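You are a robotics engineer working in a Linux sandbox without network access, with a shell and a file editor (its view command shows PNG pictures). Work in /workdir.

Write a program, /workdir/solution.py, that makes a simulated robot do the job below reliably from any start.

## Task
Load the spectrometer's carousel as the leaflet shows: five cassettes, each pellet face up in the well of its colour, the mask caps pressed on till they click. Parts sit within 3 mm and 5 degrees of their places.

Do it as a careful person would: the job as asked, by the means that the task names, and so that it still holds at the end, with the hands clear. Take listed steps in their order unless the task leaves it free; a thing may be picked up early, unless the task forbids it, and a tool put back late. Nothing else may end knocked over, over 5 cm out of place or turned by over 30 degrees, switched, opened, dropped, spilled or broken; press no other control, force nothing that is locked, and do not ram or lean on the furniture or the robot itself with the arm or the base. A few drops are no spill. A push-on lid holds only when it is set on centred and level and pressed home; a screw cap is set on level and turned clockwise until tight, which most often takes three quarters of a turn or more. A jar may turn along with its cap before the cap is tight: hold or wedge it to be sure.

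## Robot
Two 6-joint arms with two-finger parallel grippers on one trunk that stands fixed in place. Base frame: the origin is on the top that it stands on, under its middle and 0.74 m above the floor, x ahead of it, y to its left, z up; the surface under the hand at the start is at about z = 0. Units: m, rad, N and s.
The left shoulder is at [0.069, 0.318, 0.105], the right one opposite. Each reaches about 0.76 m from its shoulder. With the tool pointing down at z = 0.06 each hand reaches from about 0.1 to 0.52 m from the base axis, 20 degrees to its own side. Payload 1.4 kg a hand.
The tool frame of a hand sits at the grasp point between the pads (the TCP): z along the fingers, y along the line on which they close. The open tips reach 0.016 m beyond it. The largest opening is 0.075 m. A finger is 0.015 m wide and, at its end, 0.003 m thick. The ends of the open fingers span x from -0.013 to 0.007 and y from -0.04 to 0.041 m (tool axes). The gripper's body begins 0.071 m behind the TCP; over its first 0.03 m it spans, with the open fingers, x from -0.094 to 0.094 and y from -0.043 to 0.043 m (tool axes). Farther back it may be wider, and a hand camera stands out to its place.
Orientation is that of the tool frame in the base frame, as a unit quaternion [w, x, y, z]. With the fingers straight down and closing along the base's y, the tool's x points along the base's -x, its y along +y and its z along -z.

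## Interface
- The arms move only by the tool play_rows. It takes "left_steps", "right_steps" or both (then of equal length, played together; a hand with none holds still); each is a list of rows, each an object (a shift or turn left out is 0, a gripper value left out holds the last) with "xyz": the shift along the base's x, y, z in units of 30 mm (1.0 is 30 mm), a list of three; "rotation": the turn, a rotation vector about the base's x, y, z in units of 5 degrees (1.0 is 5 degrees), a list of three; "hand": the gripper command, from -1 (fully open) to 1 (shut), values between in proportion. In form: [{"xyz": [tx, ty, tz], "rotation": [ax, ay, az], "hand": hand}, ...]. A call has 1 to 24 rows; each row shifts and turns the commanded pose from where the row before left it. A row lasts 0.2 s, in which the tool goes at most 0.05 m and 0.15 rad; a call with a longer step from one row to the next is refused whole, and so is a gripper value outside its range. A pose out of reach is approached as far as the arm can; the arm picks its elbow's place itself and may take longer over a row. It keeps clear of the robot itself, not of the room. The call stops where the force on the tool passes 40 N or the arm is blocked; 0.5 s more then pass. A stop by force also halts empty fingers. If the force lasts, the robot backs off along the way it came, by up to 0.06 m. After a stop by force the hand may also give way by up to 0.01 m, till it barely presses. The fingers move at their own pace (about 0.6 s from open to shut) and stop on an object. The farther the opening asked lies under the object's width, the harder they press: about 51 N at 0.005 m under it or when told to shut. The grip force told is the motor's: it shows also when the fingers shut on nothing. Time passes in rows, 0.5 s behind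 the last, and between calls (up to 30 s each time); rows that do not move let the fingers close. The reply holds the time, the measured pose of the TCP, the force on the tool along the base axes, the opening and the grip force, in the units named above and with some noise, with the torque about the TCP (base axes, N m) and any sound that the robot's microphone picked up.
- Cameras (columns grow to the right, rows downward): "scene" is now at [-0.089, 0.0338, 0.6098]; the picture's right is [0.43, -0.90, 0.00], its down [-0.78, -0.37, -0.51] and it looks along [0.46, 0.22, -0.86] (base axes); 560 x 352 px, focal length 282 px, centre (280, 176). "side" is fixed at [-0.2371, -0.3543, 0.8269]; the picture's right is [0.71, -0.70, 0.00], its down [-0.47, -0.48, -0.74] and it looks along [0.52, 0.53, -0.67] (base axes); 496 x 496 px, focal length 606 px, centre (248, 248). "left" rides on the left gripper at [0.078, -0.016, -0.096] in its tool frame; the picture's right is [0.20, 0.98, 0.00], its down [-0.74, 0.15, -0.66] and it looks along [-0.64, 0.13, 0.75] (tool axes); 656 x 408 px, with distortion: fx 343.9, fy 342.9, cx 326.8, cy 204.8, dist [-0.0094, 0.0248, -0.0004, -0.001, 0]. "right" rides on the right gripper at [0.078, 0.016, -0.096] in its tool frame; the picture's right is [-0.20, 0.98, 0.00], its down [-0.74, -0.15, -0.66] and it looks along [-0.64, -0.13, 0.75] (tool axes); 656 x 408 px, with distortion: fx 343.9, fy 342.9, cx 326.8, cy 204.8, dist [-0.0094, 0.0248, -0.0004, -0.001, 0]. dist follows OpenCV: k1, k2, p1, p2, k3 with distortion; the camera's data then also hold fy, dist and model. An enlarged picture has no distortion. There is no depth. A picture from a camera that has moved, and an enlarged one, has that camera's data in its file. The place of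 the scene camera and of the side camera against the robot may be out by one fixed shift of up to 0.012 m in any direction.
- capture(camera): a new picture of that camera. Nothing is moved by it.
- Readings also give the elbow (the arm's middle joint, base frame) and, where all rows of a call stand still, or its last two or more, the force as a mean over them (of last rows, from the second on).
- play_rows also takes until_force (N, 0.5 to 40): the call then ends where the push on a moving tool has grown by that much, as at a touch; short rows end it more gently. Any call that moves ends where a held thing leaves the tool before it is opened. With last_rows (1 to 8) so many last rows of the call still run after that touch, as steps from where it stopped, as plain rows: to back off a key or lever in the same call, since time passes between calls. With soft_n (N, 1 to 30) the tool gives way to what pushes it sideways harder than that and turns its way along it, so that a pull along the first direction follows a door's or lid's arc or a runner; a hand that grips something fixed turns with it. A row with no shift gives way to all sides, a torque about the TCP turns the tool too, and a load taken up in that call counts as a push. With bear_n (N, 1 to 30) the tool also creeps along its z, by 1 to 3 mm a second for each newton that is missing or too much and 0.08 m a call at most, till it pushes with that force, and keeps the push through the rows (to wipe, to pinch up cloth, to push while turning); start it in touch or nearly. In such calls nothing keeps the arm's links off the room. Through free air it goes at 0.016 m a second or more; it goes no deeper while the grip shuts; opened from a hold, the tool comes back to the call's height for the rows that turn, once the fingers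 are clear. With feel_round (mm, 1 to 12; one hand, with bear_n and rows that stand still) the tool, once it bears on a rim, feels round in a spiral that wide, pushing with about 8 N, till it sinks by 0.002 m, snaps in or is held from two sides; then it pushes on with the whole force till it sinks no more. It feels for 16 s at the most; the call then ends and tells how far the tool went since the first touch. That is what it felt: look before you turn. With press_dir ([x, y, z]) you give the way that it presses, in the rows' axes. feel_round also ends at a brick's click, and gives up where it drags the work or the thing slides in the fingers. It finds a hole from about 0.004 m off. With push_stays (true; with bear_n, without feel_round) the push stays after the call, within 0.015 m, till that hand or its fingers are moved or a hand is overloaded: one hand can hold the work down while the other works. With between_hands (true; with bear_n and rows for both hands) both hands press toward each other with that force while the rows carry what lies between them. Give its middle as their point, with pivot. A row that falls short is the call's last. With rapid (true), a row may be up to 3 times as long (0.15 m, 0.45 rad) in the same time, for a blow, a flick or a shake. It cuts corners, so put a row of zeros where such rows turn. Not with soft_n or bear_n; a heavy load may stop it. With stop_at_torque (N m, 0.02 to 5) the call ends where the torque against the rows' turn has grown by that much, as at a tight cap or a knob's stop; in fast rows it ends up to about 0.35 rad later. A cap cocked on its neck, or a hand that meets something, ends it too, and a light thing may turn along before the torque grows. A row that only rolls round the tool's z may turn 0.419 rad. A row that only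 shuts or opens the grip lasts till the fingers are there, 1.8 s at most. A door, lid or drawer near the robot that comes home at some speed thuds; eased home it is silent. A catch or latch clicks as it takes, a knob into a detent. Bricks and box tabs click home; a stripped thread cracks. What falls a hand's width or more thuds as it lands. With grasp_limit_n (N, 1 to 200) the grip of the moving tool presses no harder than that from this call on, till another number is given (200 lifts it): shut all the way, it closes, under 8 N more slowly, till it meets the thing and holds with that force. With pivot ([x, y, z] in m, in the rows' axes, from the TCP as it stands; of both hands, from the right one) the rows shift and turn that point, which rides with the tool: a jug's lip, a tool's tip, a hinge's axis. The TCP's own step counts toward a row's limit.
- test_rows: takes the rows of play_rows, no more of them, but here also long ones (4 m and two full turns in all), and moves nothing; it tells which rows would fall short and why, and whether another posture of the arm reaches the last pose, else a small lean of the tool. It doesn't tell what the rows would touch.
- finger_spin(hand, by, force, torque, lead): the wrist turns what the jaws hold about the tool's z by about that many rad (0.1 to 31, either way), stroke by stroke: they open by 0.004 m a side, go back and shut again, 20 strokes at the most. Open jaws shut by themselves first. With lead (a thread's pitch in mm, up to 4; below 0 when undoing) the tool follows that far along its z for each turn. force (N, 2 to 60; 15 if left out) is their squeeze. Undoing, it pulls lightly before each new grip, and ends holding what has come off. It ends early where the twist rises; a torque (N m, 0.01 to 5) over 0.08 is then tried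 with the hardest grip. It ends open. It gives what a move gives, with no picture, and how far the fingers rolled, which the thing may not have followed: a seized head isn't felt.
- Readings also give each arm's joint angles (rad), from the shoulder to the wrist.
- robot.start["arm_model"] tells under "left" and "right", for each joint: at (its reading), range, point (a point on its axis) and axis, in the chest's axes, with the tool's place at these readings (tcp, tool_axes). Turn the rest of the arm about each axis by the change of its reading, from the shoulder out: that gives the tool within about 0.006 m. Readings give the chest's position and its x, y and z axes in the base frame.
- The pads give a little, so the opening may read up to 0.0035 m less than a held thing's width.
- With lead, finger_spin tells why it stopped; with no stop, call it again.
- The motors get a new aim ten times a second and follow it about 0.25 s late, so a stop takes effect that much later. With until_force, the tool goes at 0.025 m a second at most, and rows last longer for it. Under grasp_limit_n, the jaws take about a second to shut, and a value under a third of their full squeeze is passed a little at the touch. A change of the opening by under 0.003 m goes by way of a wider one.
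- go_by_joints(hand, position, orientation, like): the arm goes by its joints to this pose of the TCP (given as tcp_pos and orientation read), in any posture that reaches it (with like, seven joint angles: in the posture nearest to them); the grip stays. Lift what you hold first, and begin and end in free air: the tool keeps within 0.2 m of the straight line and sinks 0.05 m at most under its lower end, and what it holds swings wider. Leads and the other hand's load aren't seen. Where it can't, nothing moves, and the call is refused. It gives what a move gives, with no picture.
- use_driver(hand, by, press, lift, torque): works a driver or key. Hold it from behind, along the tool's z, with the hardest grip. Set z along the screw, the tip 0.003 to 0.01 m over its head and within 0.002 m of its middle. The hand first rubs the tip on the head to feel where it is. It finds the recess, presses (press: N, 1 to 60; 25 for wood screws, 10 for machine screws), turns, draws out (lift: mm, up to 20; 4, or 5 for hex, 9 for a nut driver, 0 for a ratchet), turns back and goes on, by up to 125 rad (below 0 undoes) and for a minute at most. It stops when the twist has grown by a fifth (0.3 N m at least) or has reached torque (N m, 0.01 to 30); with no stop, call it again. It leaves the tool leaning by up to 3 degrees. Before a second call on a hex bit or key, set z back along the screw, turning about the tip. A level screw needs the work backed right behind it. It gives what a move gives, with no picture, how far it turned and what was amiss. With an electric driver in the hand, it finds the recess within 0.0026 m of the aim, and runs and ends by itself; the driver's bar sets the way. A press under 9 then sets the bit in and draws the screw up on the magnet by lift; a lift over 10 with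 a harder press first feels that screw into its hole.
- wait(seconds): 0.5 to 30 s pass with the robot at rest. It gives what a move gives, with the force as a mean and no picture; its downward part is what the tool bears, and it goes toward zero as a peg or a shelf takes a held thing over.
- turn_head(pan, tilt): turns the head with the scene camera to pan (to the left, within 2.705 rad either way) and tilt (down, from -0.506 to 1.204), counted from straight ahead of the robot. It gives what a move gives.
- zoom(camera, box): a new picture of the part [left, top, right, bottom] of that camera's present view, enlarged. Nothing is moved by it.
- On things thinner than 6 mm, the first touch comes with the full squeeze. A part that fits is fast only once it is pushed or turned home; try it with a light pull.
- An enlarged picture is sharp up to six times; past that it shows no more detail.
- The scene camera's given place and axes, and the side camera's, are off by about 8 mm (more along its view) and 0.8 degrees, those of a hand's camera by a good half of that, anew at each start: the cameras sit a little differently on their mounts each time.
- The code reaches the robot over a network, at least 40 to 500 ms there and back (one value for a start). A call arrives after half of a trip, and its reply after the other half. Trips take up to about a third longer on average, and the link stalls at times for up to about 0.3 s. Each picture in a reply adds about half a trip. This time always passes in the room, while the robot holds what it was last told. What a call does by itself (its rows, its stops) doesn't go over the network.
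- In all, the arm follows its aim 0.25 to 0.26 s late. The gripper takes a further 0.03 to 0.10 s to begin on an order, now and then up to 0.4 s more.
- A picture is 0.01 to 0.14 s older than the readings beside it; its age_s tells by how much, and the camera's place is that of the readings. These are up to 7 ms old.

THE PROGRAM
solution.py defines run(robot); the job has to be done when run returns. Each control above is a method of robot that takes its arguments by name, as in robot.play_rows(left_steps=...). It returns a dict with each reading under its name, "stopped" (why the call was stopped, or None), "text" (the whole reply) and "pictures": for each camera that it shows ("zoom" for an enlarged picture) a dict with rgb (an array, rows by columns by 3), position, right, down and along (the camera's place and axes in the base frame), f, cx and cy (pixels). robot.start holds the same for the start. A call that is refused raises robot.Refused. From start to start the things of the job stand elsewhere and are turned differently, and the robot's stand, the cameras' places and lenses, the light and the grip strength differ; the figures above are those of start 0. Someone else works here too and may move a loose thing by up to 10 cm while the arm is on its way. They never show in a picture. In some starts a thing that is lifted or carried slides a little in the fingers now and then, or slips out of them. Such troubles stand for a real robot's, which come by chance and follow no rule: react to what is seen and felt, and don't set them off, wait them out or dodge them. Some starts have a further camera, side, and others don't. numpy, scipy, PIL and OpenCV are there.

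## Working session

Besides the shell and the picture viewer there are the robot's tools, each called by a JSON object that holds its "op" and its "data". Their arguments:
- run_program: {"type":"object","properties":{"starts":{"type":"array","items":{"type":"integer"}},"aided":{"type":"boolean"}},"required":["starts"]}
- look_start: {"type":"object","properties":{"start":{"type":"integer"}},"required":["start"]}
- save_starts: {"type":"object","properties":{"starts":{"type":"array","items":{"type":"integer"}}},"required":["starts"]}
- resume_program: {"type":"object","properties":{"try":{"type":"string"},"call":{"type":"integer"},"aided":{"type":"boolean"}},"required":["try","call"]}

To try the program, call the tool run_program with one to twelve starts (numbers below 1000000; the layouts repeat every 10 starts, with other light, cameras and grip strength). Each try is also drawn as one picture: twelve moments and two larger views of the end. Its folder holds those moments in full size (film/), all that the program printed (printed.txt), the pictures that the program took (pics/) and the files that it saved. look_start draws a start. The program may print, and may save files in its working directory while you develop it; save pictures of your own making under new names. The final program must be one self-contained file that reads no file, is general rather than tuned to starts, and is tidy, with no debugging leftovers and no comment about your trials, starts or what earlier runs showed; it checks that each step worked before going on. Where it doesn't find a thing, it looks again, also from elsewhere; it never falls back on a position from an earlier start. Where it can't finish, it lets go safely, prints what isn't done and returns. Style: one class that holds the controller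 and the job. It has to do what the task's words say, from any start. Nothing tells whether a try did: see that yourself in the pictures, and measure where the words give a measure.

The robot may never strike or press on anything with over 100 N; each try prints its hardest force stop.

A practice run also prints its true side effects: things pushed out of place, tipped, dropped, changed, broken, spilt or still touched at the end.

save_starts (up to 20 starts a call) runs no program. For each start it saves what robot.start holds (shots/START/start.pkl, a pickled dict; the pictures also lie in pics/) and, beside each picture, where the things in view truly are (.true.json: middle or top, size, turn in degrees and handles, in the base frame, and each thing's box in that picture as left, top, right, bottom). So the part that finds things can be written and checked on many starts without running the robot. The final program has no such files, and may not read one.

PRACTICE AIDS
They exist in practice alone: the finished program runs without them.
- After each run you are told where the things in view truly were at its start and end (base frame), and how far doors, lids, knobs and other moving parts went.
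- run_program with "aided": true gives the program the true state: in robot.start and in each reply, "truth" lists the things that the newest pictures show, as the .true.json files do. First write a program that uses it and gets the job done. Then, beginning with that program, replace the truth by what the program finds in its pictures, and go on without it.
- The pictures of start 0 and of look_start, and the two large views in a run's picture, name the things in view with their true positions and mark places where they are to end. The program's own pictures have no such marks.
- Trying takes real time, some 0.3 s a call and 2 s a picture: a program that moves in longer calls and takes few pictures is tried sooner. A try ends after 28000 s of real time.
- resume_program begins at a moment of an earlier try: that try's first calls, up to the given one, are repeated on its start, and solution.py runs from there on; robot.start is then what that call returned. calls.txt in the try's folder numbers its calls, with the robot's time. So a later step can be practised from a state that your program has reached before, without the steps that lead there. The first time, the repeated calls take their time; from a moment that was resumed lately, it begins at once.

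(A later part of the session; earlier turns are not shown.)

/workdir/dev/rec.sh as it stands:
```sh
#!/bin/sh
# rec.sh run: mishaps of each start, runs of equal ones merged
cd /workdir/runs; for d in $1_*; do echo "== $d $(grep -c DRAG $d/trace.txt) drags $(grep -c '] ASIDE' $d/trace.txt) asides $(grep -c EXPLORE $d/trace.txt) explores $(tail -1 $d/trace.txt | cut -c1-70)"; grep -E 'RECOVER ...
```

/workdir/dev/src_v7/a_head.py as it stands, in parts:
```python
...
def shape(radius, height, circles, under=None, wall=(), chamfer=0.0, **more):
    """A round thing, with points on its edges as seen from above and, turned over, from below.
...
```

```bash
cd /workdir/dev; cp -r src src_v8; ./rec.sh 042 100 14 | grep -v "dropped for practice\|!! "; grep -H "perched" ../runs/042_*/trace.txt | cut -c13-150
```

```text
== 042_start50 0 drags 0 asides 22 explores [456 v93] END stacks [1, 0, 1, 1, 1] real 1009 sim 816
  [96v19] the left arm stopped: stopped in row 9 (left hand): the held thing left the tool; the commanded pose 
  [139v24] the left arm stopped: stopped in row 9 (left hand): the held thing left the tool; the commanded pose 
  [232v36] no hand can get at a body x14
== 042_start52 8 drags 19 asides 9 explores [1195 v154] END stacks [4, 4, 4, 4, 4] real 2572 sim 2198
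  [656v96] a support isn't where it was 
  [704v100] the hand doesn't come to rest at a support 
== 042_start53 0 drags 11 asides 12 explores [998 v139] END stacks [4, 4, 4, 4, 4] real 2021 sim 1581
  [638v89] the left arm stopped: it fell short 
  [905v130] a cap needs another grasp 
== 042_start54 3 drags 10 asides 4 explores [876 v105] END stacks [4, 4, 4, 4, 4] real 1762 sim 1398
  [720v92] the left arm stopped: stopped in row 9 (left hand): the held thing left the tool; the commanded pose 
== 042_start55 4 drags 11 asides 9 explores [1036 v131] END stacks [4, 4, 4, 4, 4] real 2244 sim 1961
  [297v55] a body lies otherwise than it seemed 
  [311v56] the right arm stopped: it fell short x2
== 042_start57 3 drags 17 asides 13 explores [1205 v166] END stacks [4, 4, 4, 4, 4] real 2571 sim 2072
  [758v95] no hand can get at a cap 
  [1138v160] a cap lies otherwise than it seemed 
== 042_start58 2 drags 2 asides 46 explores [919 v185] END stacks [1, 1, 1, 1, 0] real 2109 sim 1634
== 042_start59 1 drags 7 asides 26 explores [856 v123] END stacks [3, 3, 2, 3, 3] real 1961 sim 1620
  [537v72] a pellet isn't where it was 
  [642v84] no hand can get at a pellet 
  [675v90] a pellet isn't where it was 
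  [713v97] no hand can get at a pellet x8
  [799v114] a pellet isn't where it was 
  [823v118] no hand can get at a pellet x4
== 042_start71 14 drags 22 asides 21 explores [1443 v192] END stacks [4, 4, 4, 4, 4] real 3104 sim 2919
  [229v36] the left arm stopped: stopped in row 9 (left hand): the held thing left the tool; the commanded pose 
  [315v47] a body needs another stroke x2
  [406v57] the left arm stopped: stopped in row 9 (left hand): the held thing left the tool; the commanded pose 
  [442v60] the body didn't go in 
  [459v62] no hand can get at a body x2
  [729v105] the left arm stopped: stopped in row 9 (left hand): the held thing left the tool; the commanded pose 
  [779v119] a support isn't where it was x2
  [1021v147] left hand would fall short: row 17, 18, 19 (row 17: the arm would meet the other arm; short by 0.008 
  [1059v151] the left arm stopped: it fell short x2
== 042_start76 3 drags 22 asides 9 explores [1163 v151] END stacks [4, 4, 4, 4, 4] real 2289 sim 1789
  [163v38] a body isn't where it was 
  [770v108] left hand would fall short: row 8 (row 8: the arm would meet the robot's body; short by 0.007 m and  
  [875v120] left hand would fall short: row 12 (row 12: the arm would meet the robot's body; short by 0.005 m an 
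start52/trace.txt:[137 v26]   perched body in 4 views: [] 11s
start52/trace.txt:[158 v30]   perched body in 4 views: [] 11s
start52/trace.txt:[1025 v138]   perched cap in 4 views: ['cap[380.9 248.8] z 46 axis [  0.   0. 100.]'] 11s
start53/trace.txt:[322 v55]   perched support in 5 views: ['support[376.2 327.8] z 39 axis [-49.  65.  58.]'] 26s
start53/trace.txt:[774 v106]   perched cap in 5 views: [] 14s
start53/trace.txt:[805 v112]   perched cap in 5 views: [] 22s
start54/trace.txt:[459 v62]   perched support in 5 views: ['support[329.4 246.6] z 37 axis [-70. -16.  69.]'] 14s
start55/trace.txt:[264 v50]   perched body in 5 views: ['body[306.6 -79. ]~[-0.  0. -1.] z 26 axis [  -4.    1. -100.]'] 15s
start57/trace.txt:[629 v78]   perched cap in 5 views: [] 15s
start57/trace.txt:[784 v100]   perched cap in 5 views: ['cap[343.2 182.4]~[ 1.  -0.1  0. ] z 26 axis [ 99. -11.   0.]'] 22s
start57/trace.txt:[987 v133]   perched cap in 5 views: [] 14s
start57/trace.txt:[1107 v156]   perched cap in 5 views: ['cap[362.8 187. ]~[ 1.  -0.1 -0.1] z 25 axis [ 99. -12.  -5.]'] 11s
start58/trace.txt:[192 v30]   perched body in 5 views: [] 14s
start58/trace.txt:[267 v42]   perched body in 5 views: [] 16s
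start58/trace.txt:[432 v70]   perched body in 5 views: [] 14s
start58/trace.txt:[510 v90]   perched body in 5 views: [] 15s
start58/trace.txt:[596 v110]   perched body in 5 views: [] 15s
start58/trace.txt:[676 v130]   perched body in 5 views: [] 13s
start58/trace.txt:[766 v150]   perched body in 5 views: [] 13s
start58/trace.txt:[850 v170]   perched body in 5 views: [] 13s
start59/trace.txt:[389 v53]   perched support in 5 views: ['support[ 388.8 -249. ] z 39 axis [-43. -55.  72.]'] 13s
start71/trace.txt:[581 v89]   perched body in 5 views: ['body[412.9 198.3] z 24 axis [  7.   1. 100.]'] 12s
start71/trace.txt:[1227 v169]   perched cap in 4 views: ['cap[465.4 199.4]~[-0.8  0.6 -0.1] z 25 axis [-82.  56. -12.]'] 13s
start76/trace.txt:[605 v89]   perched support in 5 views: ['support[381.  204.9] z 37 axis [-77.   5.  64.]'] 12s
```

```bash
cd /workdir/runs; sed -n '/DROP/,$p' 042_start50/trace.txt | grep -v "lookouts\|settle" | cut -c1-190 | head -16; echo; sed -n '/DROP/,$p' 042_start58/trace.txt | grep -v "lookouts\|settle" | cut -c1-190 | head -14; echo;  sed -n '/DROP pellet/,$p' 042_start59/trace.txt | grep -v "lookouts\|settle" | cut -c1-190 | head -75; cd ../dev; export OMP_NUM_THREADS=1 OPENBLAS_NUM_THREADS=1; python3 tv.py 042_start58 26 27 28 29 30 42
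```

```text
[208 v32] DROP body from [225.7 296.8 125. ] carousel [309.  298.2  22. ]
[210 v32] RECOVER RuntimeError: the left arm stopped: dropped for practice
[211 v32] EXPLORE ['body']
[211 v32] OVERLOOK
[217 v33]   look left seen 15 new [] lost [] missing ['body']
[217 v33]   after drop [372. 260.  38.] 0; [118. 336.  16.] 0; [293. 367.  38.] 0; [371. 341.  38.] 0; [293. 233.  38.] 0
[222 v34]   look left seen 12 new [] lost [] missing ['body']
[227 v35]   look left seen 15 new [] lost [] missing ['body']
[232 v36]   look left seen 12 new ['body[111.3 333.9]'] lost [] missing []
[232 v36] RECOVER RuntimeError: no hand can get at a body
[232 v36] EXPLORE ['body']
[237 v37]   look left seen 13 new ['body[114.3 330.1]~[-0. -0. -1.]'] lost [] missing []
[237 v37] RECOVER RuntimeError: no hand can get at a body
[237 v37] EXPLORE ['body']
[237 v37] OVERLOOK
[243 v38]   look left seen 13 new [] lost [] missing ['body']

[164 v25] DROP body from [337.1 171.6 143.3] carousel [357.6 201.1  22. ]
[166 v25] RECOVER RuntimeError: the left arm stopped: dropped for practice
[166 v25] EXPLORE ['body']
[166 v25] OVERLOOK
[172 v26]   look left seen 16 new [] lost [] missing ['body']
[172 v26]   after drop [498. 189.  26.] 28; [433. 190.  38.] 0; [375. 133.  38.] 0; [395. 264.  38.] 0; [758. 478.  16.] 0
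[177 v27]   look left seen 13 new [] lost [] missing ['body']
[182 v28]   look left seen 12 new [] lost [] missing ['body']
[187 v29]   look left seen 16 new [] lost [] missing ['body']
[192 v30]   look left seen 12 new [] lost [] missing ['body']
[192 v30]   perched body in 5 views: [] 14s
[192 v30] EXPLORE ['body']
[202 v31]   look left seen 0 new [] lost [] missing ['body']
[202 v31] EXPLORE ['body']

[502 v66] DROP pellet from [ 456.1 -270.7  105.7] carousel [ 433.2 -206.4   22. ]
[504 v66] RECOVER RuntimeError: the right arm stopped: dropped for practice
[505 v66] EXPLORE ['pellet']
[505 v66] OVERLOOK
[511 v67]   look right seen 8 new [] lost [] missing ['pellet']
[511 v67]   after drop [ 678. -571.    6.] 0; [ 472. -267.   70.] 9; [ 504. -190.   68.] 0; [ 446. -132.   68.] 0; [ 614. -217.    6.] 0
[516 v68]   look right seen 12 new [] lost [] missing ['pellet']
[521 v69]   look right seen 11 new ['white pellet[ 540.6 -284. ]~[-0.9  0.5  0. ]'] lost [] missing []
[521 v69] PICK right white pellet[ 540.6 -284. ]~[-0.9  0.5  0. ] cost 9.5 lean 0.50 open 45 q [ 5. 32. 87. 36. 15. 39.] ASIDE axis [-0.9  0.5  0. ]
[527 v70]   look right seen 6 new [] lost [] missing []
[532 v71]   look right seen 6 new [] lost [] missing []
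[537 v72]   look right seen 7 new [] lost [] missing []
[537 v72] RECOVER RuntimeError: a pellet isn't where it was
[537 v72] EXPLORE ['pellet']
[543 v73]   look right seen 6 new [] lost [] missing ['pellet']
[543 v73] EXPLORE ['pellet']
[543 v73] OVERLOOK
[548 v74]   look right seen 9 new ['white pellet[ 507.6 -128.9]~[0.7 0.7 0. ]'] lost [] missing []
[548 v74] PICK right green pellet[ 612.  -221.2] cost 1.6 lean 0.50 open 45 q [  4.  54.  50.  52. -23. -38.]
[555 v75]   look right seen 2 new [] lost [] missing []
[555 v75]   sight [-0.  0.  0.] q 0.98 truth[ 614. -217.    6.] tilt 0
[561 v75]   held w 30.3 foot err [ 0.1 -0.  -1.7]
[561 v75] INSERT pellet green well[ 370.9 -174.8]
[566 v76]   look right seen 10 new [] lost [] missing []
[566 v76]   hold dfoot [ 0.5  0.3 -0.2] daxis [-1.2 -0.   0.7] at [ 369.3 -178.3   91. ] truth[ 372. -173.   90.] tilt 0
[572 v76]   entered [ 0.5 -0.3  1.5] (mouth 3)
[573 v76]   seated [ 0.5 -0.3  1.5] snap False F [1.5, 1.6, 1.2] truth[ 374. -170.   69.] tilt 2
[577 v77]   look right seen 11 new [] lost [] missing []
[577 v77]   check off [-0.7 -0.3] lean [-1.3 -0.7] q 0.88 truth[ 373. -170.   68.] tilt 0
[577 v77] DRAG right red pellet[ 675.5 -574.1] cost 20.0 lean 0.95 open 0 q [-18.  63.  55.   7.  12. -77.] F3 stroke [-36.4  16.6  -0. ] truth[ 678. -571.    6.] tilt 0
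[583 v78]   look right seen 2 new [] lost [] missing []
[583 v78]   sight [ 0.7 -0.5  0. ] q 0.96 truth[ 678. -571.    6.] tilt 0
[588 v78]   dragged truth[ 640. -555.    6.] tilt 0
[588 v78] PICK right red pellet[ 650.7 -563. ] cost 4.9 lean 0.80 open 45 q [-23.  57.  54.  22.   6.  10.] ASIDE
[594 v79]   look right seen 3 new [] lost [] missing []
[594 v79]   sight [-11.4   3.7   0. ] q 0.96 truth[ 640. -555.    6.] tilt 0
[603 v79]   held w 30.4 foot err [-0.2 -0.   0.3]
[603 v79] ASIDE
[603 v79]   spot [ 530. -450.    0.] axis [0. 0. 1.] fall 0.00 lean 0.80 0.5s
[608 v80]   look right seen 4 new [] lost [] missing []
[614 v81]   look right seen 5 new [] lost [] missing []
[614 v81] PICK right red pellet[ 528.9 -452.5] cost 0.0 lean 0.40 open 45 q [-19.  37.  79.  39.  -3.   2.]
[619 v82]   look right seen 5 new [] lost [] missing []
[619 v82]   sight [-0.  0.  0.] q 0.91 truth[ 530. -448.    6.] tilt 0
[629 v82]   held w 30.3 foot err [ 1.4  0.  -0.1]
[629 v82] INSERT pellet red well[ 383.9 -256. ]
[634 v83]   look right seen 7 new [] lost [] missing []
[634 v83]   hold dfoot [-0.   0.1 -0.5] daxis [-1.3  0.   0.6] at [ 411.6 -251.7   92. ] truth[ 414. -247.   92.] tilt 1
[637 v83]   entered [-0.3  0.5  0.8] (mouth 3)
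[638 v83]   seated [-0.2  0.3  0.8] snap False F [0.8, -1.4, 1.6] truth[ 386. -250.   68.] tilt 2
[642 v84]   look right seen 9 new [] lost [] missing []
[642 v84]   check off [-0.   0.9] lean [-0.3  0.3] q 0.88 truth[ 385. -250.   68.] tilt 0
[642 v84] RECOVER RuntimeError: no hand can get at a pellet
[643 v84] EXPLORE ['pellet']
[643 v84] OVERLOOK
[649 v85]   look right seen 8 new [] lost [] missing ['pellet']
[654 v86]   look right seen 11 new [] lost [] missing ['pellet']
[659 v87]   look right seen 10 new ['white pellet[ 542.  -290.2]~[-0.8  0.6  0. ]'] lost [] missing []
[659 v87] PICK right white pellet[ 542.  -290.2]~[-0.8  0.6  0. ] cost 10.3 lean 0.30 open 45 q [ 2. 41. 69. 55.  8. 44.] ASIDE axis [-0.8  0.6  0. ]
[665 v88]   look right seen 4 new [] lost [] missing []
[670 v89]   look right seen 4 new [] lost [] missing []
[675 v90]   look right seen 4 new [] lost [] missing []
[675 v90] RECOVER RuntimeError: a pellet isn't where it was
[676 v90] EXPLORE ['pellet']
[682 v91]   look right seen 6 new [] lost [] missing ['pellet']
[682 v91] EXPLORE ['pellet']
[687 v92]   look right seen 0 new [] lost [] missing ['pellet']
[687 v92] EXPLORE ['pellet']
[692 v93]   look right seen 9 new [] lost [] missing ['pellet']
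[692 v93] EXPLORE ['pellet']
[697 v94]   look right seen 0 new [] lost [] missing ['pellet']
[697 v94] EXPLORE ['pellet']
[697 v94] OVERLOOK
[703 v95]   look right seen 8 new [] lost [] missing ['pellet']
[708 v96]   look right seen 8 new [] lost [] missing ['pellet']
```

View /tmp/a.png

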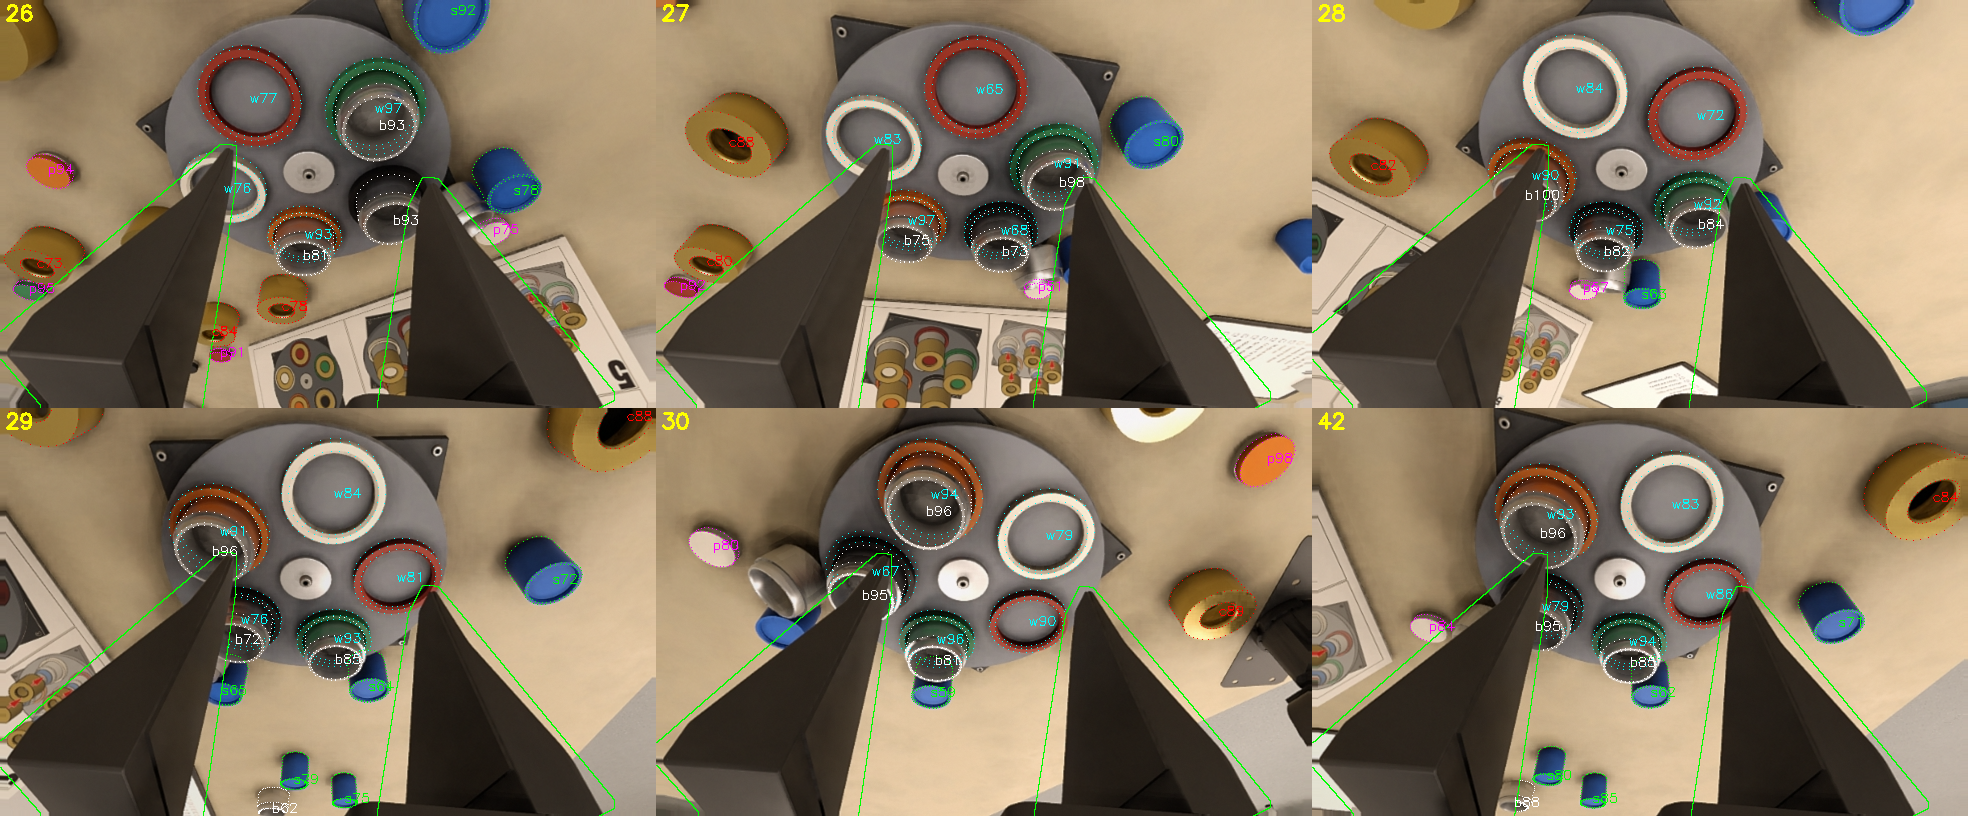

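```bash
cd /workdir/dev; export OMP_NUM_THREADS=1 OPENBLAS_NUM_THREADS=1; python3 tv.py 042_start59 69 74 87 97 -d; cp /tmp/a.png /tmp/b.png; grep -h "new \['" ../runs/04[012]_*/trace.txt | grep -o "new \[[^l]*pellet\[[^]]*\]~\[[^]]*\]" | cut -c1-90 | head -40;  python3 tv.py 042_start50 36 37 -d; python3 -c "
import cv2,numpy as np
a,b=cv2.imread('/tmp/b.png'),cv2.imread('/tmp/a.png'); a[408:,656:656+b.shape[1]]=b; cv2.imwrite('/tmp/a.png',a)"
```

```text
new ['orange pellet[352.8 149.9]~[-0. -0. -1.]
new ['white pellet[ 540.6 -284. ]~[-0.9  0.5  0. ]
new ['white pellet[ 507.6 -128.9]~[0.7 0.7 0. ]
new ['white pellet[ 542.  -290.2]~[-0.8  0.6  0. ]
new ['white pellet[ 374.9 -117.7]~[-0.5  0.9 -0. ]
new ['white pellet[ 499.9 -121.9]~[0.6 0.8 0. ]
new ['white pellet[ 478.8 -110.8]~[ 0.5  0.9 -0. ]
new ['white pellet[ 467.4 -105.9]~[ 0.4  0.9 -0. ]
new ['white pellet[ 475.5 -109.4]~[ 0.4  0.9 -0. ]
new ['white pellet[ 483.6 -112.6]~[ 0.5  0.9 -0. ]
new ['white pellet[ 372.6 -119.5]~[-0.5  0.8 -0. ]
new ['white pellet[ 374.5 -118.2]~[-0.5  0.9 -0. ]
new ['white pellet[ 541.5 -283.9]~[-0.9  0.5  0. ]
new ['white pellet[ 505.  -125.9]~[0.7 0.7 0. ]
new ['white pellet[ 377.2 -116.3]~[-0.5  0.9 -0. ]
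new ['white pellet[ 478.7 -110. ]~[ 0.5  0.9 -0. ]
new ['white pellet[ 472.3 -107.8]~[ 0.4  0.9 -0. ]
```

View /tmp/a.png

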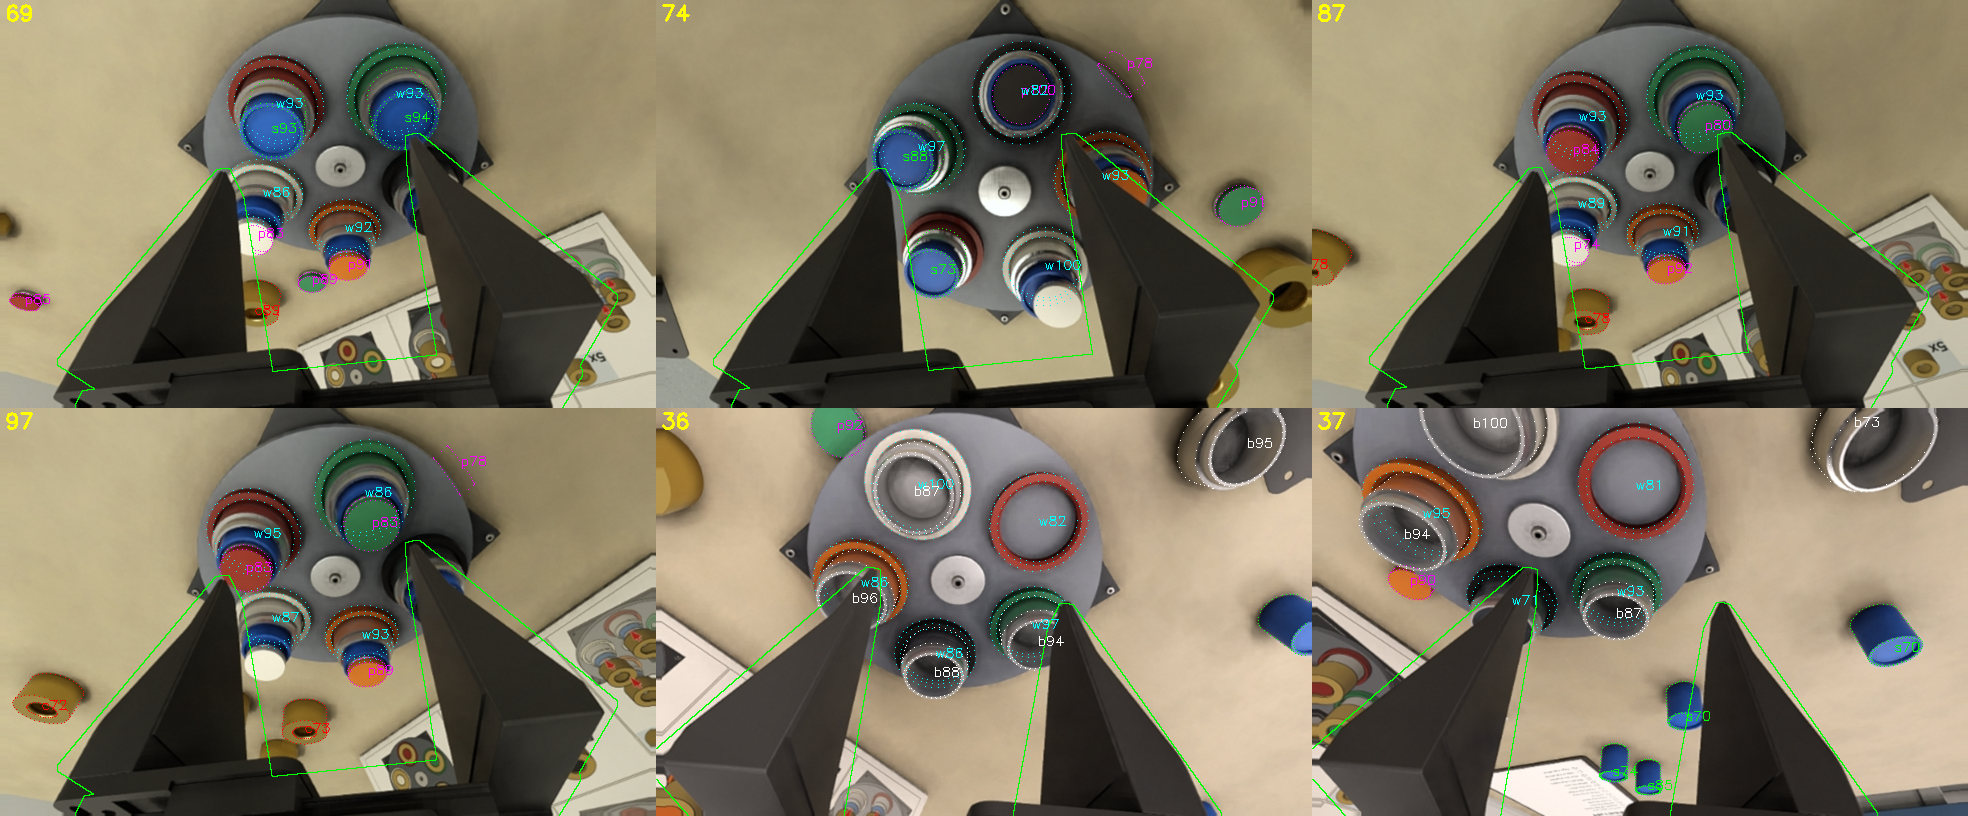

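```bash
cd /workdir/dev; wc -l src/*.py; cat src/a_head.py src/b_model.py
```

```text
   225 src/a_head.py
    91 src/b_model.py
   325 src/c_vision.py
   428 src/d_map.py
   137 src/e_motion.py
   289 src/f_plan.py
   253 src/g_skill.py
   242 src/h_job.py
     4 src/z_run.py
  1994 total
"""Loads the spectrometer's carousel in the leaflet's order: bodies, supports, pellets, mask caps.

Every thing is found by fitting its outline to the edges in a picture. One Kalman filter holds the
places of the things together with the errors of the arms and cameras, so each picture also
calibrates the robot. Lengths are in metres, angles in radians; the table top is z = 0.
"""
from itertools import islice, product
from types import SimpleNamespace as Record

import cv2
import numpy as np
from scipy.spatial.transform import Rotation

UP = np.array([0.0, 0.0, 1.0])

# The arms. Joints: swing, shoulder, elbow, wrist pitch, wrist yaw, roll.
SIDE = {"left": 1, "right": -1}
FOOT = {arm: np.array([0.06, 0.3 * side, 0.0]) for arm, side in SIDE.items()}
LINKS = ((2, (0.02, 0, 0.105)), (1, (0, 0, 0.264)), (1, (-0.06, 0, 0.245)),
         (1, (0, 0, 0.074)), (0, (0, 0, 0)), (2, (0.044, 0, 0.1663)))
LINK_RADII = np.array([40, 40, 40, 40, 40, 40, 40, 40, 50, 62, 62, 52, 40, 40, 40]) / 1000
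LOWER = np.array([-2.53, -1.49, 0.55, -1.49, -1.49, -2.01])
UPPER = np.array([2.53, 2.01, 3.0, 1.49, 1.49, 2.01])
STIFFNESS = np.array([80.0, 80.0, 80.0, 10.0, 10.0, 10.0])
LAG = np.array([0.007, 0.005, 0.006, 0.018, 0.016, 0.011])
LAG_PER_LOAD = np.array([0.0, 0.0027, 0.0024, 0.0, 0.0, 0.0])
SWING, SHOULDER = np.eye(6)[:2]
FOLDED = np.array([0.0, -0.62, 2.08, 1.42, 0.0, 0.0])
WIDEST = 0.075
PAD = np.array([-0.003, 0.0, 0.016])
FINGERTIP = np.array([0.005, 0.039, 0.016])
LEANS = np.arange(-0.6, 1.05, 0.1)
HEADINGS = np.radians(np.arange(-150, 151, 10))
CRUISE = 0.058
STEADY_ELBOW = 0.72

# The robot's own guard: balls (x, y, z, radius) on one side of the hand, the first two on its finger, are
# kept from rods (end, end, radius) in the pole and the feet.
GUARDED = np.array([(-6, 0, -9, 24), (-9, 7, -61, 32), (-78, 44, -73, 31), (-5, 33, -72, 18),
                    (-44, 0, -110, 40), (-44, 0, -160, 38)]) / 1000
OWN_PARTS = [((0.03, 0, 0), (-0.166, 0, 0.55), 0.016), ((0, 0, 0.02), (0, 0, 0.024), 0.047)]
OWN_PARTS += [(foot + (0, -0.072, 0.044), foot + (0, 0.072, 0.044), 0.03) for foot in FOOT.values()]
OWN_PARTS += [(foot, foot + 0.105 * UP, 0.025) for foot in FOOT.values()]

# What the filter holds for each camera, with the spread expected before any picture.
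SHIFT, TILT, MOUNT_SHIFT, MOUNT_TURN = slice(0, 3), slice(3, 6), slice(6, 9), slice(9, 12)
OFFSET, FLEX, DRIFT = slice(12, 18), slice(18, 24), slice(24, 30)
ARM_SPREAD = np.r_[0.015, 0.015, 0.006, 0.012, 0.012, 0.0, 0.004, 0.004, 0.006, [0.01] * 3,
                   0.02, 0.012, 0.012, 0.05, 0.05, 0.05, 0.0, 0.001, 0.001, 0.015, 0.015, 0.0,
                   0.002, 0.001, 0.001, 0.002, 0.002, 0.002]
SCENE_SPREAD = np.r_[0.002, 0.002, 0.008, 0.002, 0.002, 0.002, 0.006, 0.006, 0.01, [0.012] * 3]
GATE = 4.5
BLOCK = {"left": slice(0, 30), "right": slice(30, 60), "scene": slice(60, 72)}

# The map of bare table.
CELL = 0.01
GROUND = np.dstack(np.meshgrid(np.arange(-0.75, 1.05, CELL), np.arange(-1.25, 1.25, CELL), [0.0],
                               indexing="ij"))


def shape(radius, height, circles, under=None, wall=(), chamfer=0.0, **more):
    """A round thing, with points on its edges as seen from above and, turned over, from below.

    Circles are (radius, height, side): 0 on top, 1 outside, -1 inside; its rim is the first.
    """
    spans = {0: np.arange(0, 360, 10), 1: np.arange(-80, 81, 10), -1: np.arange(120, 241, 10)}
    flank = np.linspace(*wall) if wall else np.zeros(0)
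    r, z, angle, side, flank = np.moveaxis([
        [(r, z, np.radians(angle), side, 0) for r, z, side in edges for angle in spans[side]]
        + [(radius, z, 0, 0, hand) for z in heights for hand in (-1, 1)]
        for edges, heights in ((circles, flank), (under or circles, height - flank))], -1, 0)
    return Record(radius=radius, height=height, edges=np.array([r, z, chamfer * (z == chamfer)]), angle=angle[0],
                  side=side[0], flank=flank[0], rim=np.arange(r.shape[1]) < 36, **more)


# face: radius at which the colour shows; hold: height of the fingertips on the part; drag: the push
# (N) under which it slides without tipping; entries and seat: heights of its foot in the carousel
# where it meets a guide and where it rests.
KINDS = {
    "well": shape(0.033, 0.008, [(0.033, 0.008, 0), (0.0285, 0.008, 0), (0.0265, 0.006, -1), (0.033, 0.0, 1)],
                  face=0.031, seat=0.022),
    "body": shape(0.026, 0.032, [(0.02255, 0.032, 0), (0.02085, 0.032, 0), (0.026, 0.0241, 1), (0.026, 0.002, 1)],
                  [(0.0244, 0.032, 0), (0.0244, 0.032, 0), (0.026, 0.0079, 1), (0.02255, 0.0, 1)],
                  (0.004, 0.022, 5), 0.002, face=0.0217, hold=0.011, drag=0.4, entries=[0.030], seat=0.022),
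    "support": shape(0.01945, 0.039, [(0.01945, 0.039, 0), (0.01745, 0.039, 0), (0.01945, 0.0025, 1)],
                     [(0.01945, 0.0365, 0), (0.017, 0.039, 0), (0.01945, 0.0, 1)],
                     (0.005, 0.036, 9), 0.0025, face=0.008, hold=0.0295, drag=1.0, entries=[0.054], seat=0.026),
    "pellet": shape(0.0157, 0.0107, [(0.0157, 0.0107, 0), (0.0158, 0.0054, 1)], [(0.0158, 0.0107, 0), (0.0157, 0.0, 1)],
                    (0.006, 0.01, 2), face=0.008, hold=0.0035, drag=6.0, entries=[0.065], seat=0.062),
    "cap": shape(0.0273, 0.0306, [(0.0273, 0.0306, 0), (0.0146, 0.0306, 0), (0.0273, 0.0008, 1)],
                 [(0.0273, 0.0306, 0), (0.0248, 0.0306, 0), (0.0273, 0.0, 1)],
                 (0.003, 0.028, 7), face=0.021, hold=0.012, drag=2.0, entries=[0.067, 0.054], seat=0.046),
}
ORDER = ("body", "support", "pellet", "cap")
PITCH_RADIUS, DISC_RADIUS, HEAP_RADIUS = 0.07, 0.108, 0.14
LYING = [np.array([np.cos(angle), np.sin(angle), 0.0]) for angle in np.radians(np.arange(0, 360, 8))]
ROLLING, NUDGE = 0.006, 0.005
PATIENCE = 36

# Redness, yellowness and brightness against the table's.
TONES = {"green": (-0.72, 0.16, -0.17), "black": (-0.03, -0.16, -1.15), "orange": (0.45, 0.56, -0.22),
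         "white": (-0.06, -0.13, 0.33), "red": (0.74, -0.03, -0.9)}


def norm(vectors):
    return np.linalg.norm(vectors, axis=-1)


def unit(vectors):
    return vectors / (norm(vectors)[..., None] + 1e-12)


def wrapped(angle):
    return (angle + np.pi) % (2 * np.pi) - np.pi


def from_rod(points, start, end):
    """The distances of points from a straight piece between two ends."""
    along = np.subtract(end, start)
    share = ((points - start) * along).sum(-1) / (along * along).sum(-1)
    return norm(points - start - share.clip(0, 1)[..., None] * along)


def depth_in(cells):
    """How far each cell of the map lies within a set of them; outside, it is negative."""
    inside, outside = (cv2.distanceTransform(np.uint8(mask), cv2.DIST_L2, 5) for mask in (cells != 0, cells == 0))
    return CELL * (inside - outside)


def any_plan(plans):
    return next(filter(None, plans), None)


def cheapest(plans):
    return min(filter(None, plans), key=lambda plan: plan.cost, default=None)


def spin(vector):
    return Rotation.from_rotvec(vector).as_matrix()


def turn(axis, angle):
    """Rotation matrices about the x, y or z axis (0, 1, 2)."""
    matrix = np.zeros(np.shape(angle) + (3, 3))
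    i, j = (axis + 1) % 3, (axis + 2) % 3
    matrix[..., axis, axis] = 1
    matrix[..., i, i] = matrix[..., j, j] = np.cos(angle)
    matrix[..., j, i], matrix[..., i, j] = np.sin(angle), -np.sin(angle)
    return matrix


def attitude(heading, lean, roll=0.0):
    """Tool axes with the fingers leaning from straight down toward a heading."""
    return turn(2, heading) @ turn(1, np.pi - lean) @ turn(2, roll)


def folded(joints, share=1.0):
    """A posture drawn in toward the folded one, at the same swing."""
    return joints + share * (FOLDED - joints) * (1 - SWING)


def half_height(form, upward):
    """Half the height that a thing takes up when its axis has this upward part."""
    return form.height / 2 * abs(upward) + form.radius * np.sqrt(max(0.0, 1 - upward ** 2))


def resting(axis):
    """The nearest of the ways in which a thing's axis can point when it rests on the table."""
    return np.sign(axis[2]) * UP if abs(axis[2]) > 0.5 else unit(axis * (1, 1, 0))


def held_as(part, foot, axis, aside=False):
    """A part's place in a tool's frame, with the lean of the tool at which the part is upright."""
    axis = unit(axis * (1, 0, 1))
    return Record(part=part, foot=foot, axis=axis, lean=np.arctan2(-axis[0], -axis[2]), aside=aside)


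def forward(joints):
    """The ends of the links, the TCP last, and the tool's axes, seen from the arm's foot."""
    axes, place, places = np.eye(3), np.zeros(3), []
    for j, (axis, link) in enumerate(LINKS):
        axes = axes @ turn(axis, joints[..., j])
        place = place + axes @ link
        places.append(place)
    return np.stack(places, -2), axes


def inverse(place, axes):
    """The elbow-up joints for a tool pose seen from the arm's foot; NaN where there are none."""
    wrist = place - axes @ LINKS[5][1]
    swing = np.arctan2(wrist[..., 1], wrist[..., 0])
    local = turn(2, -swing) @ axes
    pitch = (np.arctan2(local[..., 0, 2], local[..., 2, 2]) + 1) % (2 * np.pi) - 1
    out = norm(wrist[..., :2]) - 0.02 - 0.074 * np.sin(pitch)
    high = wrist[..., 2] - 0.105 - 0.074 * np.cos(pitch)
    upper, fore = 0.264, np.hypot(0.06, 0.245)
    cosine = (out ** 2 + high ** 2 - upper ** 2 - fore ** 2) / (2 * upper * fore)
    bend = np.arccos(np.where(abs(cosine) <= 1, cosine, np.nan))
    shoulder = np.arctan2(out, high) - np.arctan2(fore * np.sin(bend), upper + fore * cosine)
    elbow = bend + np.arctan2(0.06, 0.245)
    return np.stack([swing, shoulder, elbow, pitch - shoulder - elbow,
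                     -np.arcsin(np.clip(local[..., 1, 2], -1, 1)),
                     np.arctan2(local[..., 1, 0], local[..., 1, 1])], -1)


def weight(joints):
    """Roughly the torque of the arm's own weight on each joint (N m)."""
    pitch, yaw = joints[..., 1:4].sum(-1), joints[..., 4]
    wrist = np.sin(pitch) * (0.4 + 0.65 * np.cos(yaw))
    elbow = wrist + 4.0 * np.sin(joints[..., 1] + joints[..., 2] - 0.24)
    shoulder = elbow + 7.5 * np.sin(joints[..., 1])
    return np.stack([0 * yaw, shoulder, elbow, wrist, 0.65 * np.cos(pitch) * np.sin(yaw), 0 * yaw], -1)


def finger_points(opening):
    """Points on the inner and outer faces of both fingers, in the tool's frame."""
    points = []
    for back in (0.0, 0.008, 0.018, 0.03, 0.044, 0.06, 0.076):
        width = 0.015 + 0.95 * back + 0.6 * max(0.0, back - 0.044)
        for x in np.linspace(0.005, 0.005 - width, 2 + int(width / 0.02)):
            points += [(x, opening / 2 + y, 0.016 - back) for y in (0.0, 0.003 + 0.33 * back)]
    return np.array(points), np.array(points) * (1, -1, 1)


class CarouselLoader:
    """The controller and the job."""

    def __init__(self, robot):
        self.robot, self.reading = robot, robot.start
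        self.state = np.zeros(72)
        self.spread = np.diag(np.r_[ARM_SPREAD, ARM_SPREAD, SCENE_SPREAD] ** 2)
        self.things, self.shunned, self.calibrated, self.snapped = [], [], [], False
        self.surveys, self.searches, self.search_until = 0, 0, 10
        self.tumbled, self.least_elbow, self.guard_margin = set(), STEADY_ELBOW, 0.0
        self.mount, self.command, self.table_tones = {}, {}, {camera: [] for camera in BLOCK}
        self.bare = (abs(GROUND[..., :2] - (0.18, 0)) < (0.1, 0.17)).all(-1)
        self.votes, self.table, self.inland, self.off_table = np.zeros((4,) + self.bare.shape)
        self.doubt = np.ones(self.bare.shape)
        self.held, self.last_view = dict.fromkeys(SIDE), dict.fromkeys(SIDE)
        self.extra_lag = {arm: np.zeros((3, 6)) for arm in SIDE}
        for arm in SIDE:
            places, axes = forward(self.joints(arm))
            picture = robot.start["pictures"][arm]
            self.mount[arm] = (axes.T @ (picture["position"] - FOOT[arm] - places[-1]), axes.T @ self.axes_of(picture))

    # ---------------------------------------------------------------- the robot's true pose

    def joints(self, arm):
        read, sign = self.reading[arm + "_joint angles"], -SIDE[arm]
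        return np.array([sign * read[0], read[1], read[3], read[4], sign * (read[5] - np.pi / 2), sign * read[6]])

    def chain(self, arm, joints, errors=None):
        """Where the ends of the links and the tool's axes truly are at these readings."""
        errors = self.state[BLOCK[arm]] if errors is None else errors
        places, axes = forward(joints + errors[OFFSET] + errors[DRIFT] + errors[FLEX] * weight(joints))
        tilt = spin(errors[TILT])
        return FOOT[arm] + errors[SHIFT] + places @ tilt.T, tilt @ axes

    def base(self, arm):
        return FOOT[arm] + self.state[BLOCK[arm]][SHIFT]

    def polar(self, arm, points):
        """The bearing and the distance of points from an arm's base."""
        away = points - self.base(arm)
        return np.arctan2(away[..., 1], away[..., 0]), norm(away[..., :2])

    def pose(self, arm, joints=None, errors=None):
        places, axes = self.chain(arm, self.joints(arm) if joints is None else joints, errors)
        return places[..., -1, :], axes

    def solve(self, arm, place, axes):
        """The readings at which the tool truly has this pose; NaN where it is out of reach."""
        errors = self.state[BLOCK[arm]]
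        tilt = spin(errors[TILT])
        unloaded = inverse((place - FOOT[arm] - errors[SHIFT]) @ tilt, tilt.T @ axes) - errors[OFFSET] - errors[DRIFT]
        joints = unloaded - errors[FLEX] * weight(unloaded - errors[FLEX] * weight(unloaded))
        return np.where(((joints >= LOWER) & (joints <= UPPER)).all(-1, keepdims=True), joints, np.nan)

    def jacobian(self, arm, joints, point):
        """How a point that rides with the tool moves with each joint."""
        places, axes = self.pose(arm, joints + 1e-5 * np.eye(7, 6))
        points = places + axes @ point
        return (points[:6] - points[6]).T / 1e-5

    @staticmethod
    def hand_points(opening):
        """Balls (x, y, z, radius) that fill the hand, in the tool's frame."""
        fingers = np.pad(np.vstack(finger_points(opening)), ((0, 0), (0, 1)))
        palm = [(x, y, -0.073, 0.018) for x in (-0.085, -0.044, -0.003) for y in (-0.028, 0, 0.028)]
        motor = [(-0.044, 0, z, 0.034) for z in (-0.11, -0.14, -0.17)]
        stalk = [(x, 0, -0.12, 0.014) for x in (0.0, 0.03, 0.06)]
        return np.vstack([fingers, palm, motor, stalk])

    def body(self, arm, joints, opening=WIDEST, laden=True):
        """Balls that fill the hand, what it holds and, last, the links: their centres and radii."""
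        places, axes = self.chain(arm, joints)
        balls = np.vstack([self.hand_points(opening), (0.091, -0.019 * SIDE[arm], -0.111, 0.019)])
        if self.held[arm] and laden:
            hold, form = self.held[arm], KINDS[self.held[arm].part.kind]
            rim = self.circle(hold.foot, form.radius, hold.axis)[::3]
            balls = np.vstack([balls, np.pad([*rim, *(rim + form.height * hold.axis)], ((0, 0), (0, 1)))])
        centres = places[..., -1:, :] + balls[:, :3] @ np.swapaxes(axes, -1, -2)
        shares = np.linspace(1, 0.2, 5)[:, None]
        links = [places[..., j:j + 1, :] * (1 - shares) + places[..., j + 1:j + 2, :] * shares for j in (2, 1, 0)]
        return np.concatenate([centres, *links], -2), np.r_[balls[:, 3], LINK_RADII]

    def camera_pose(self, view, errors):
        if view.camera in SIDE:
            place, axes = self.pose(view.camera, view.joints, errors)
            eye, axes = place + axes @ self.mount[view.camera][0], axes @ self.mount[view.camera][1]
        else:
            eye, axes = view.given[0] + errors[SHIFT], spin(errors[TILT]) @ view.given[1]
        return eye + axes @ errors[MOUNT_SHIFT], axes @ spin(errors[MOUNT_TURN])

    def place_view(self, view):
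        view.eye, view.axes = self.camera_pose(view, self.state[BLOCK[view.camera]])
```

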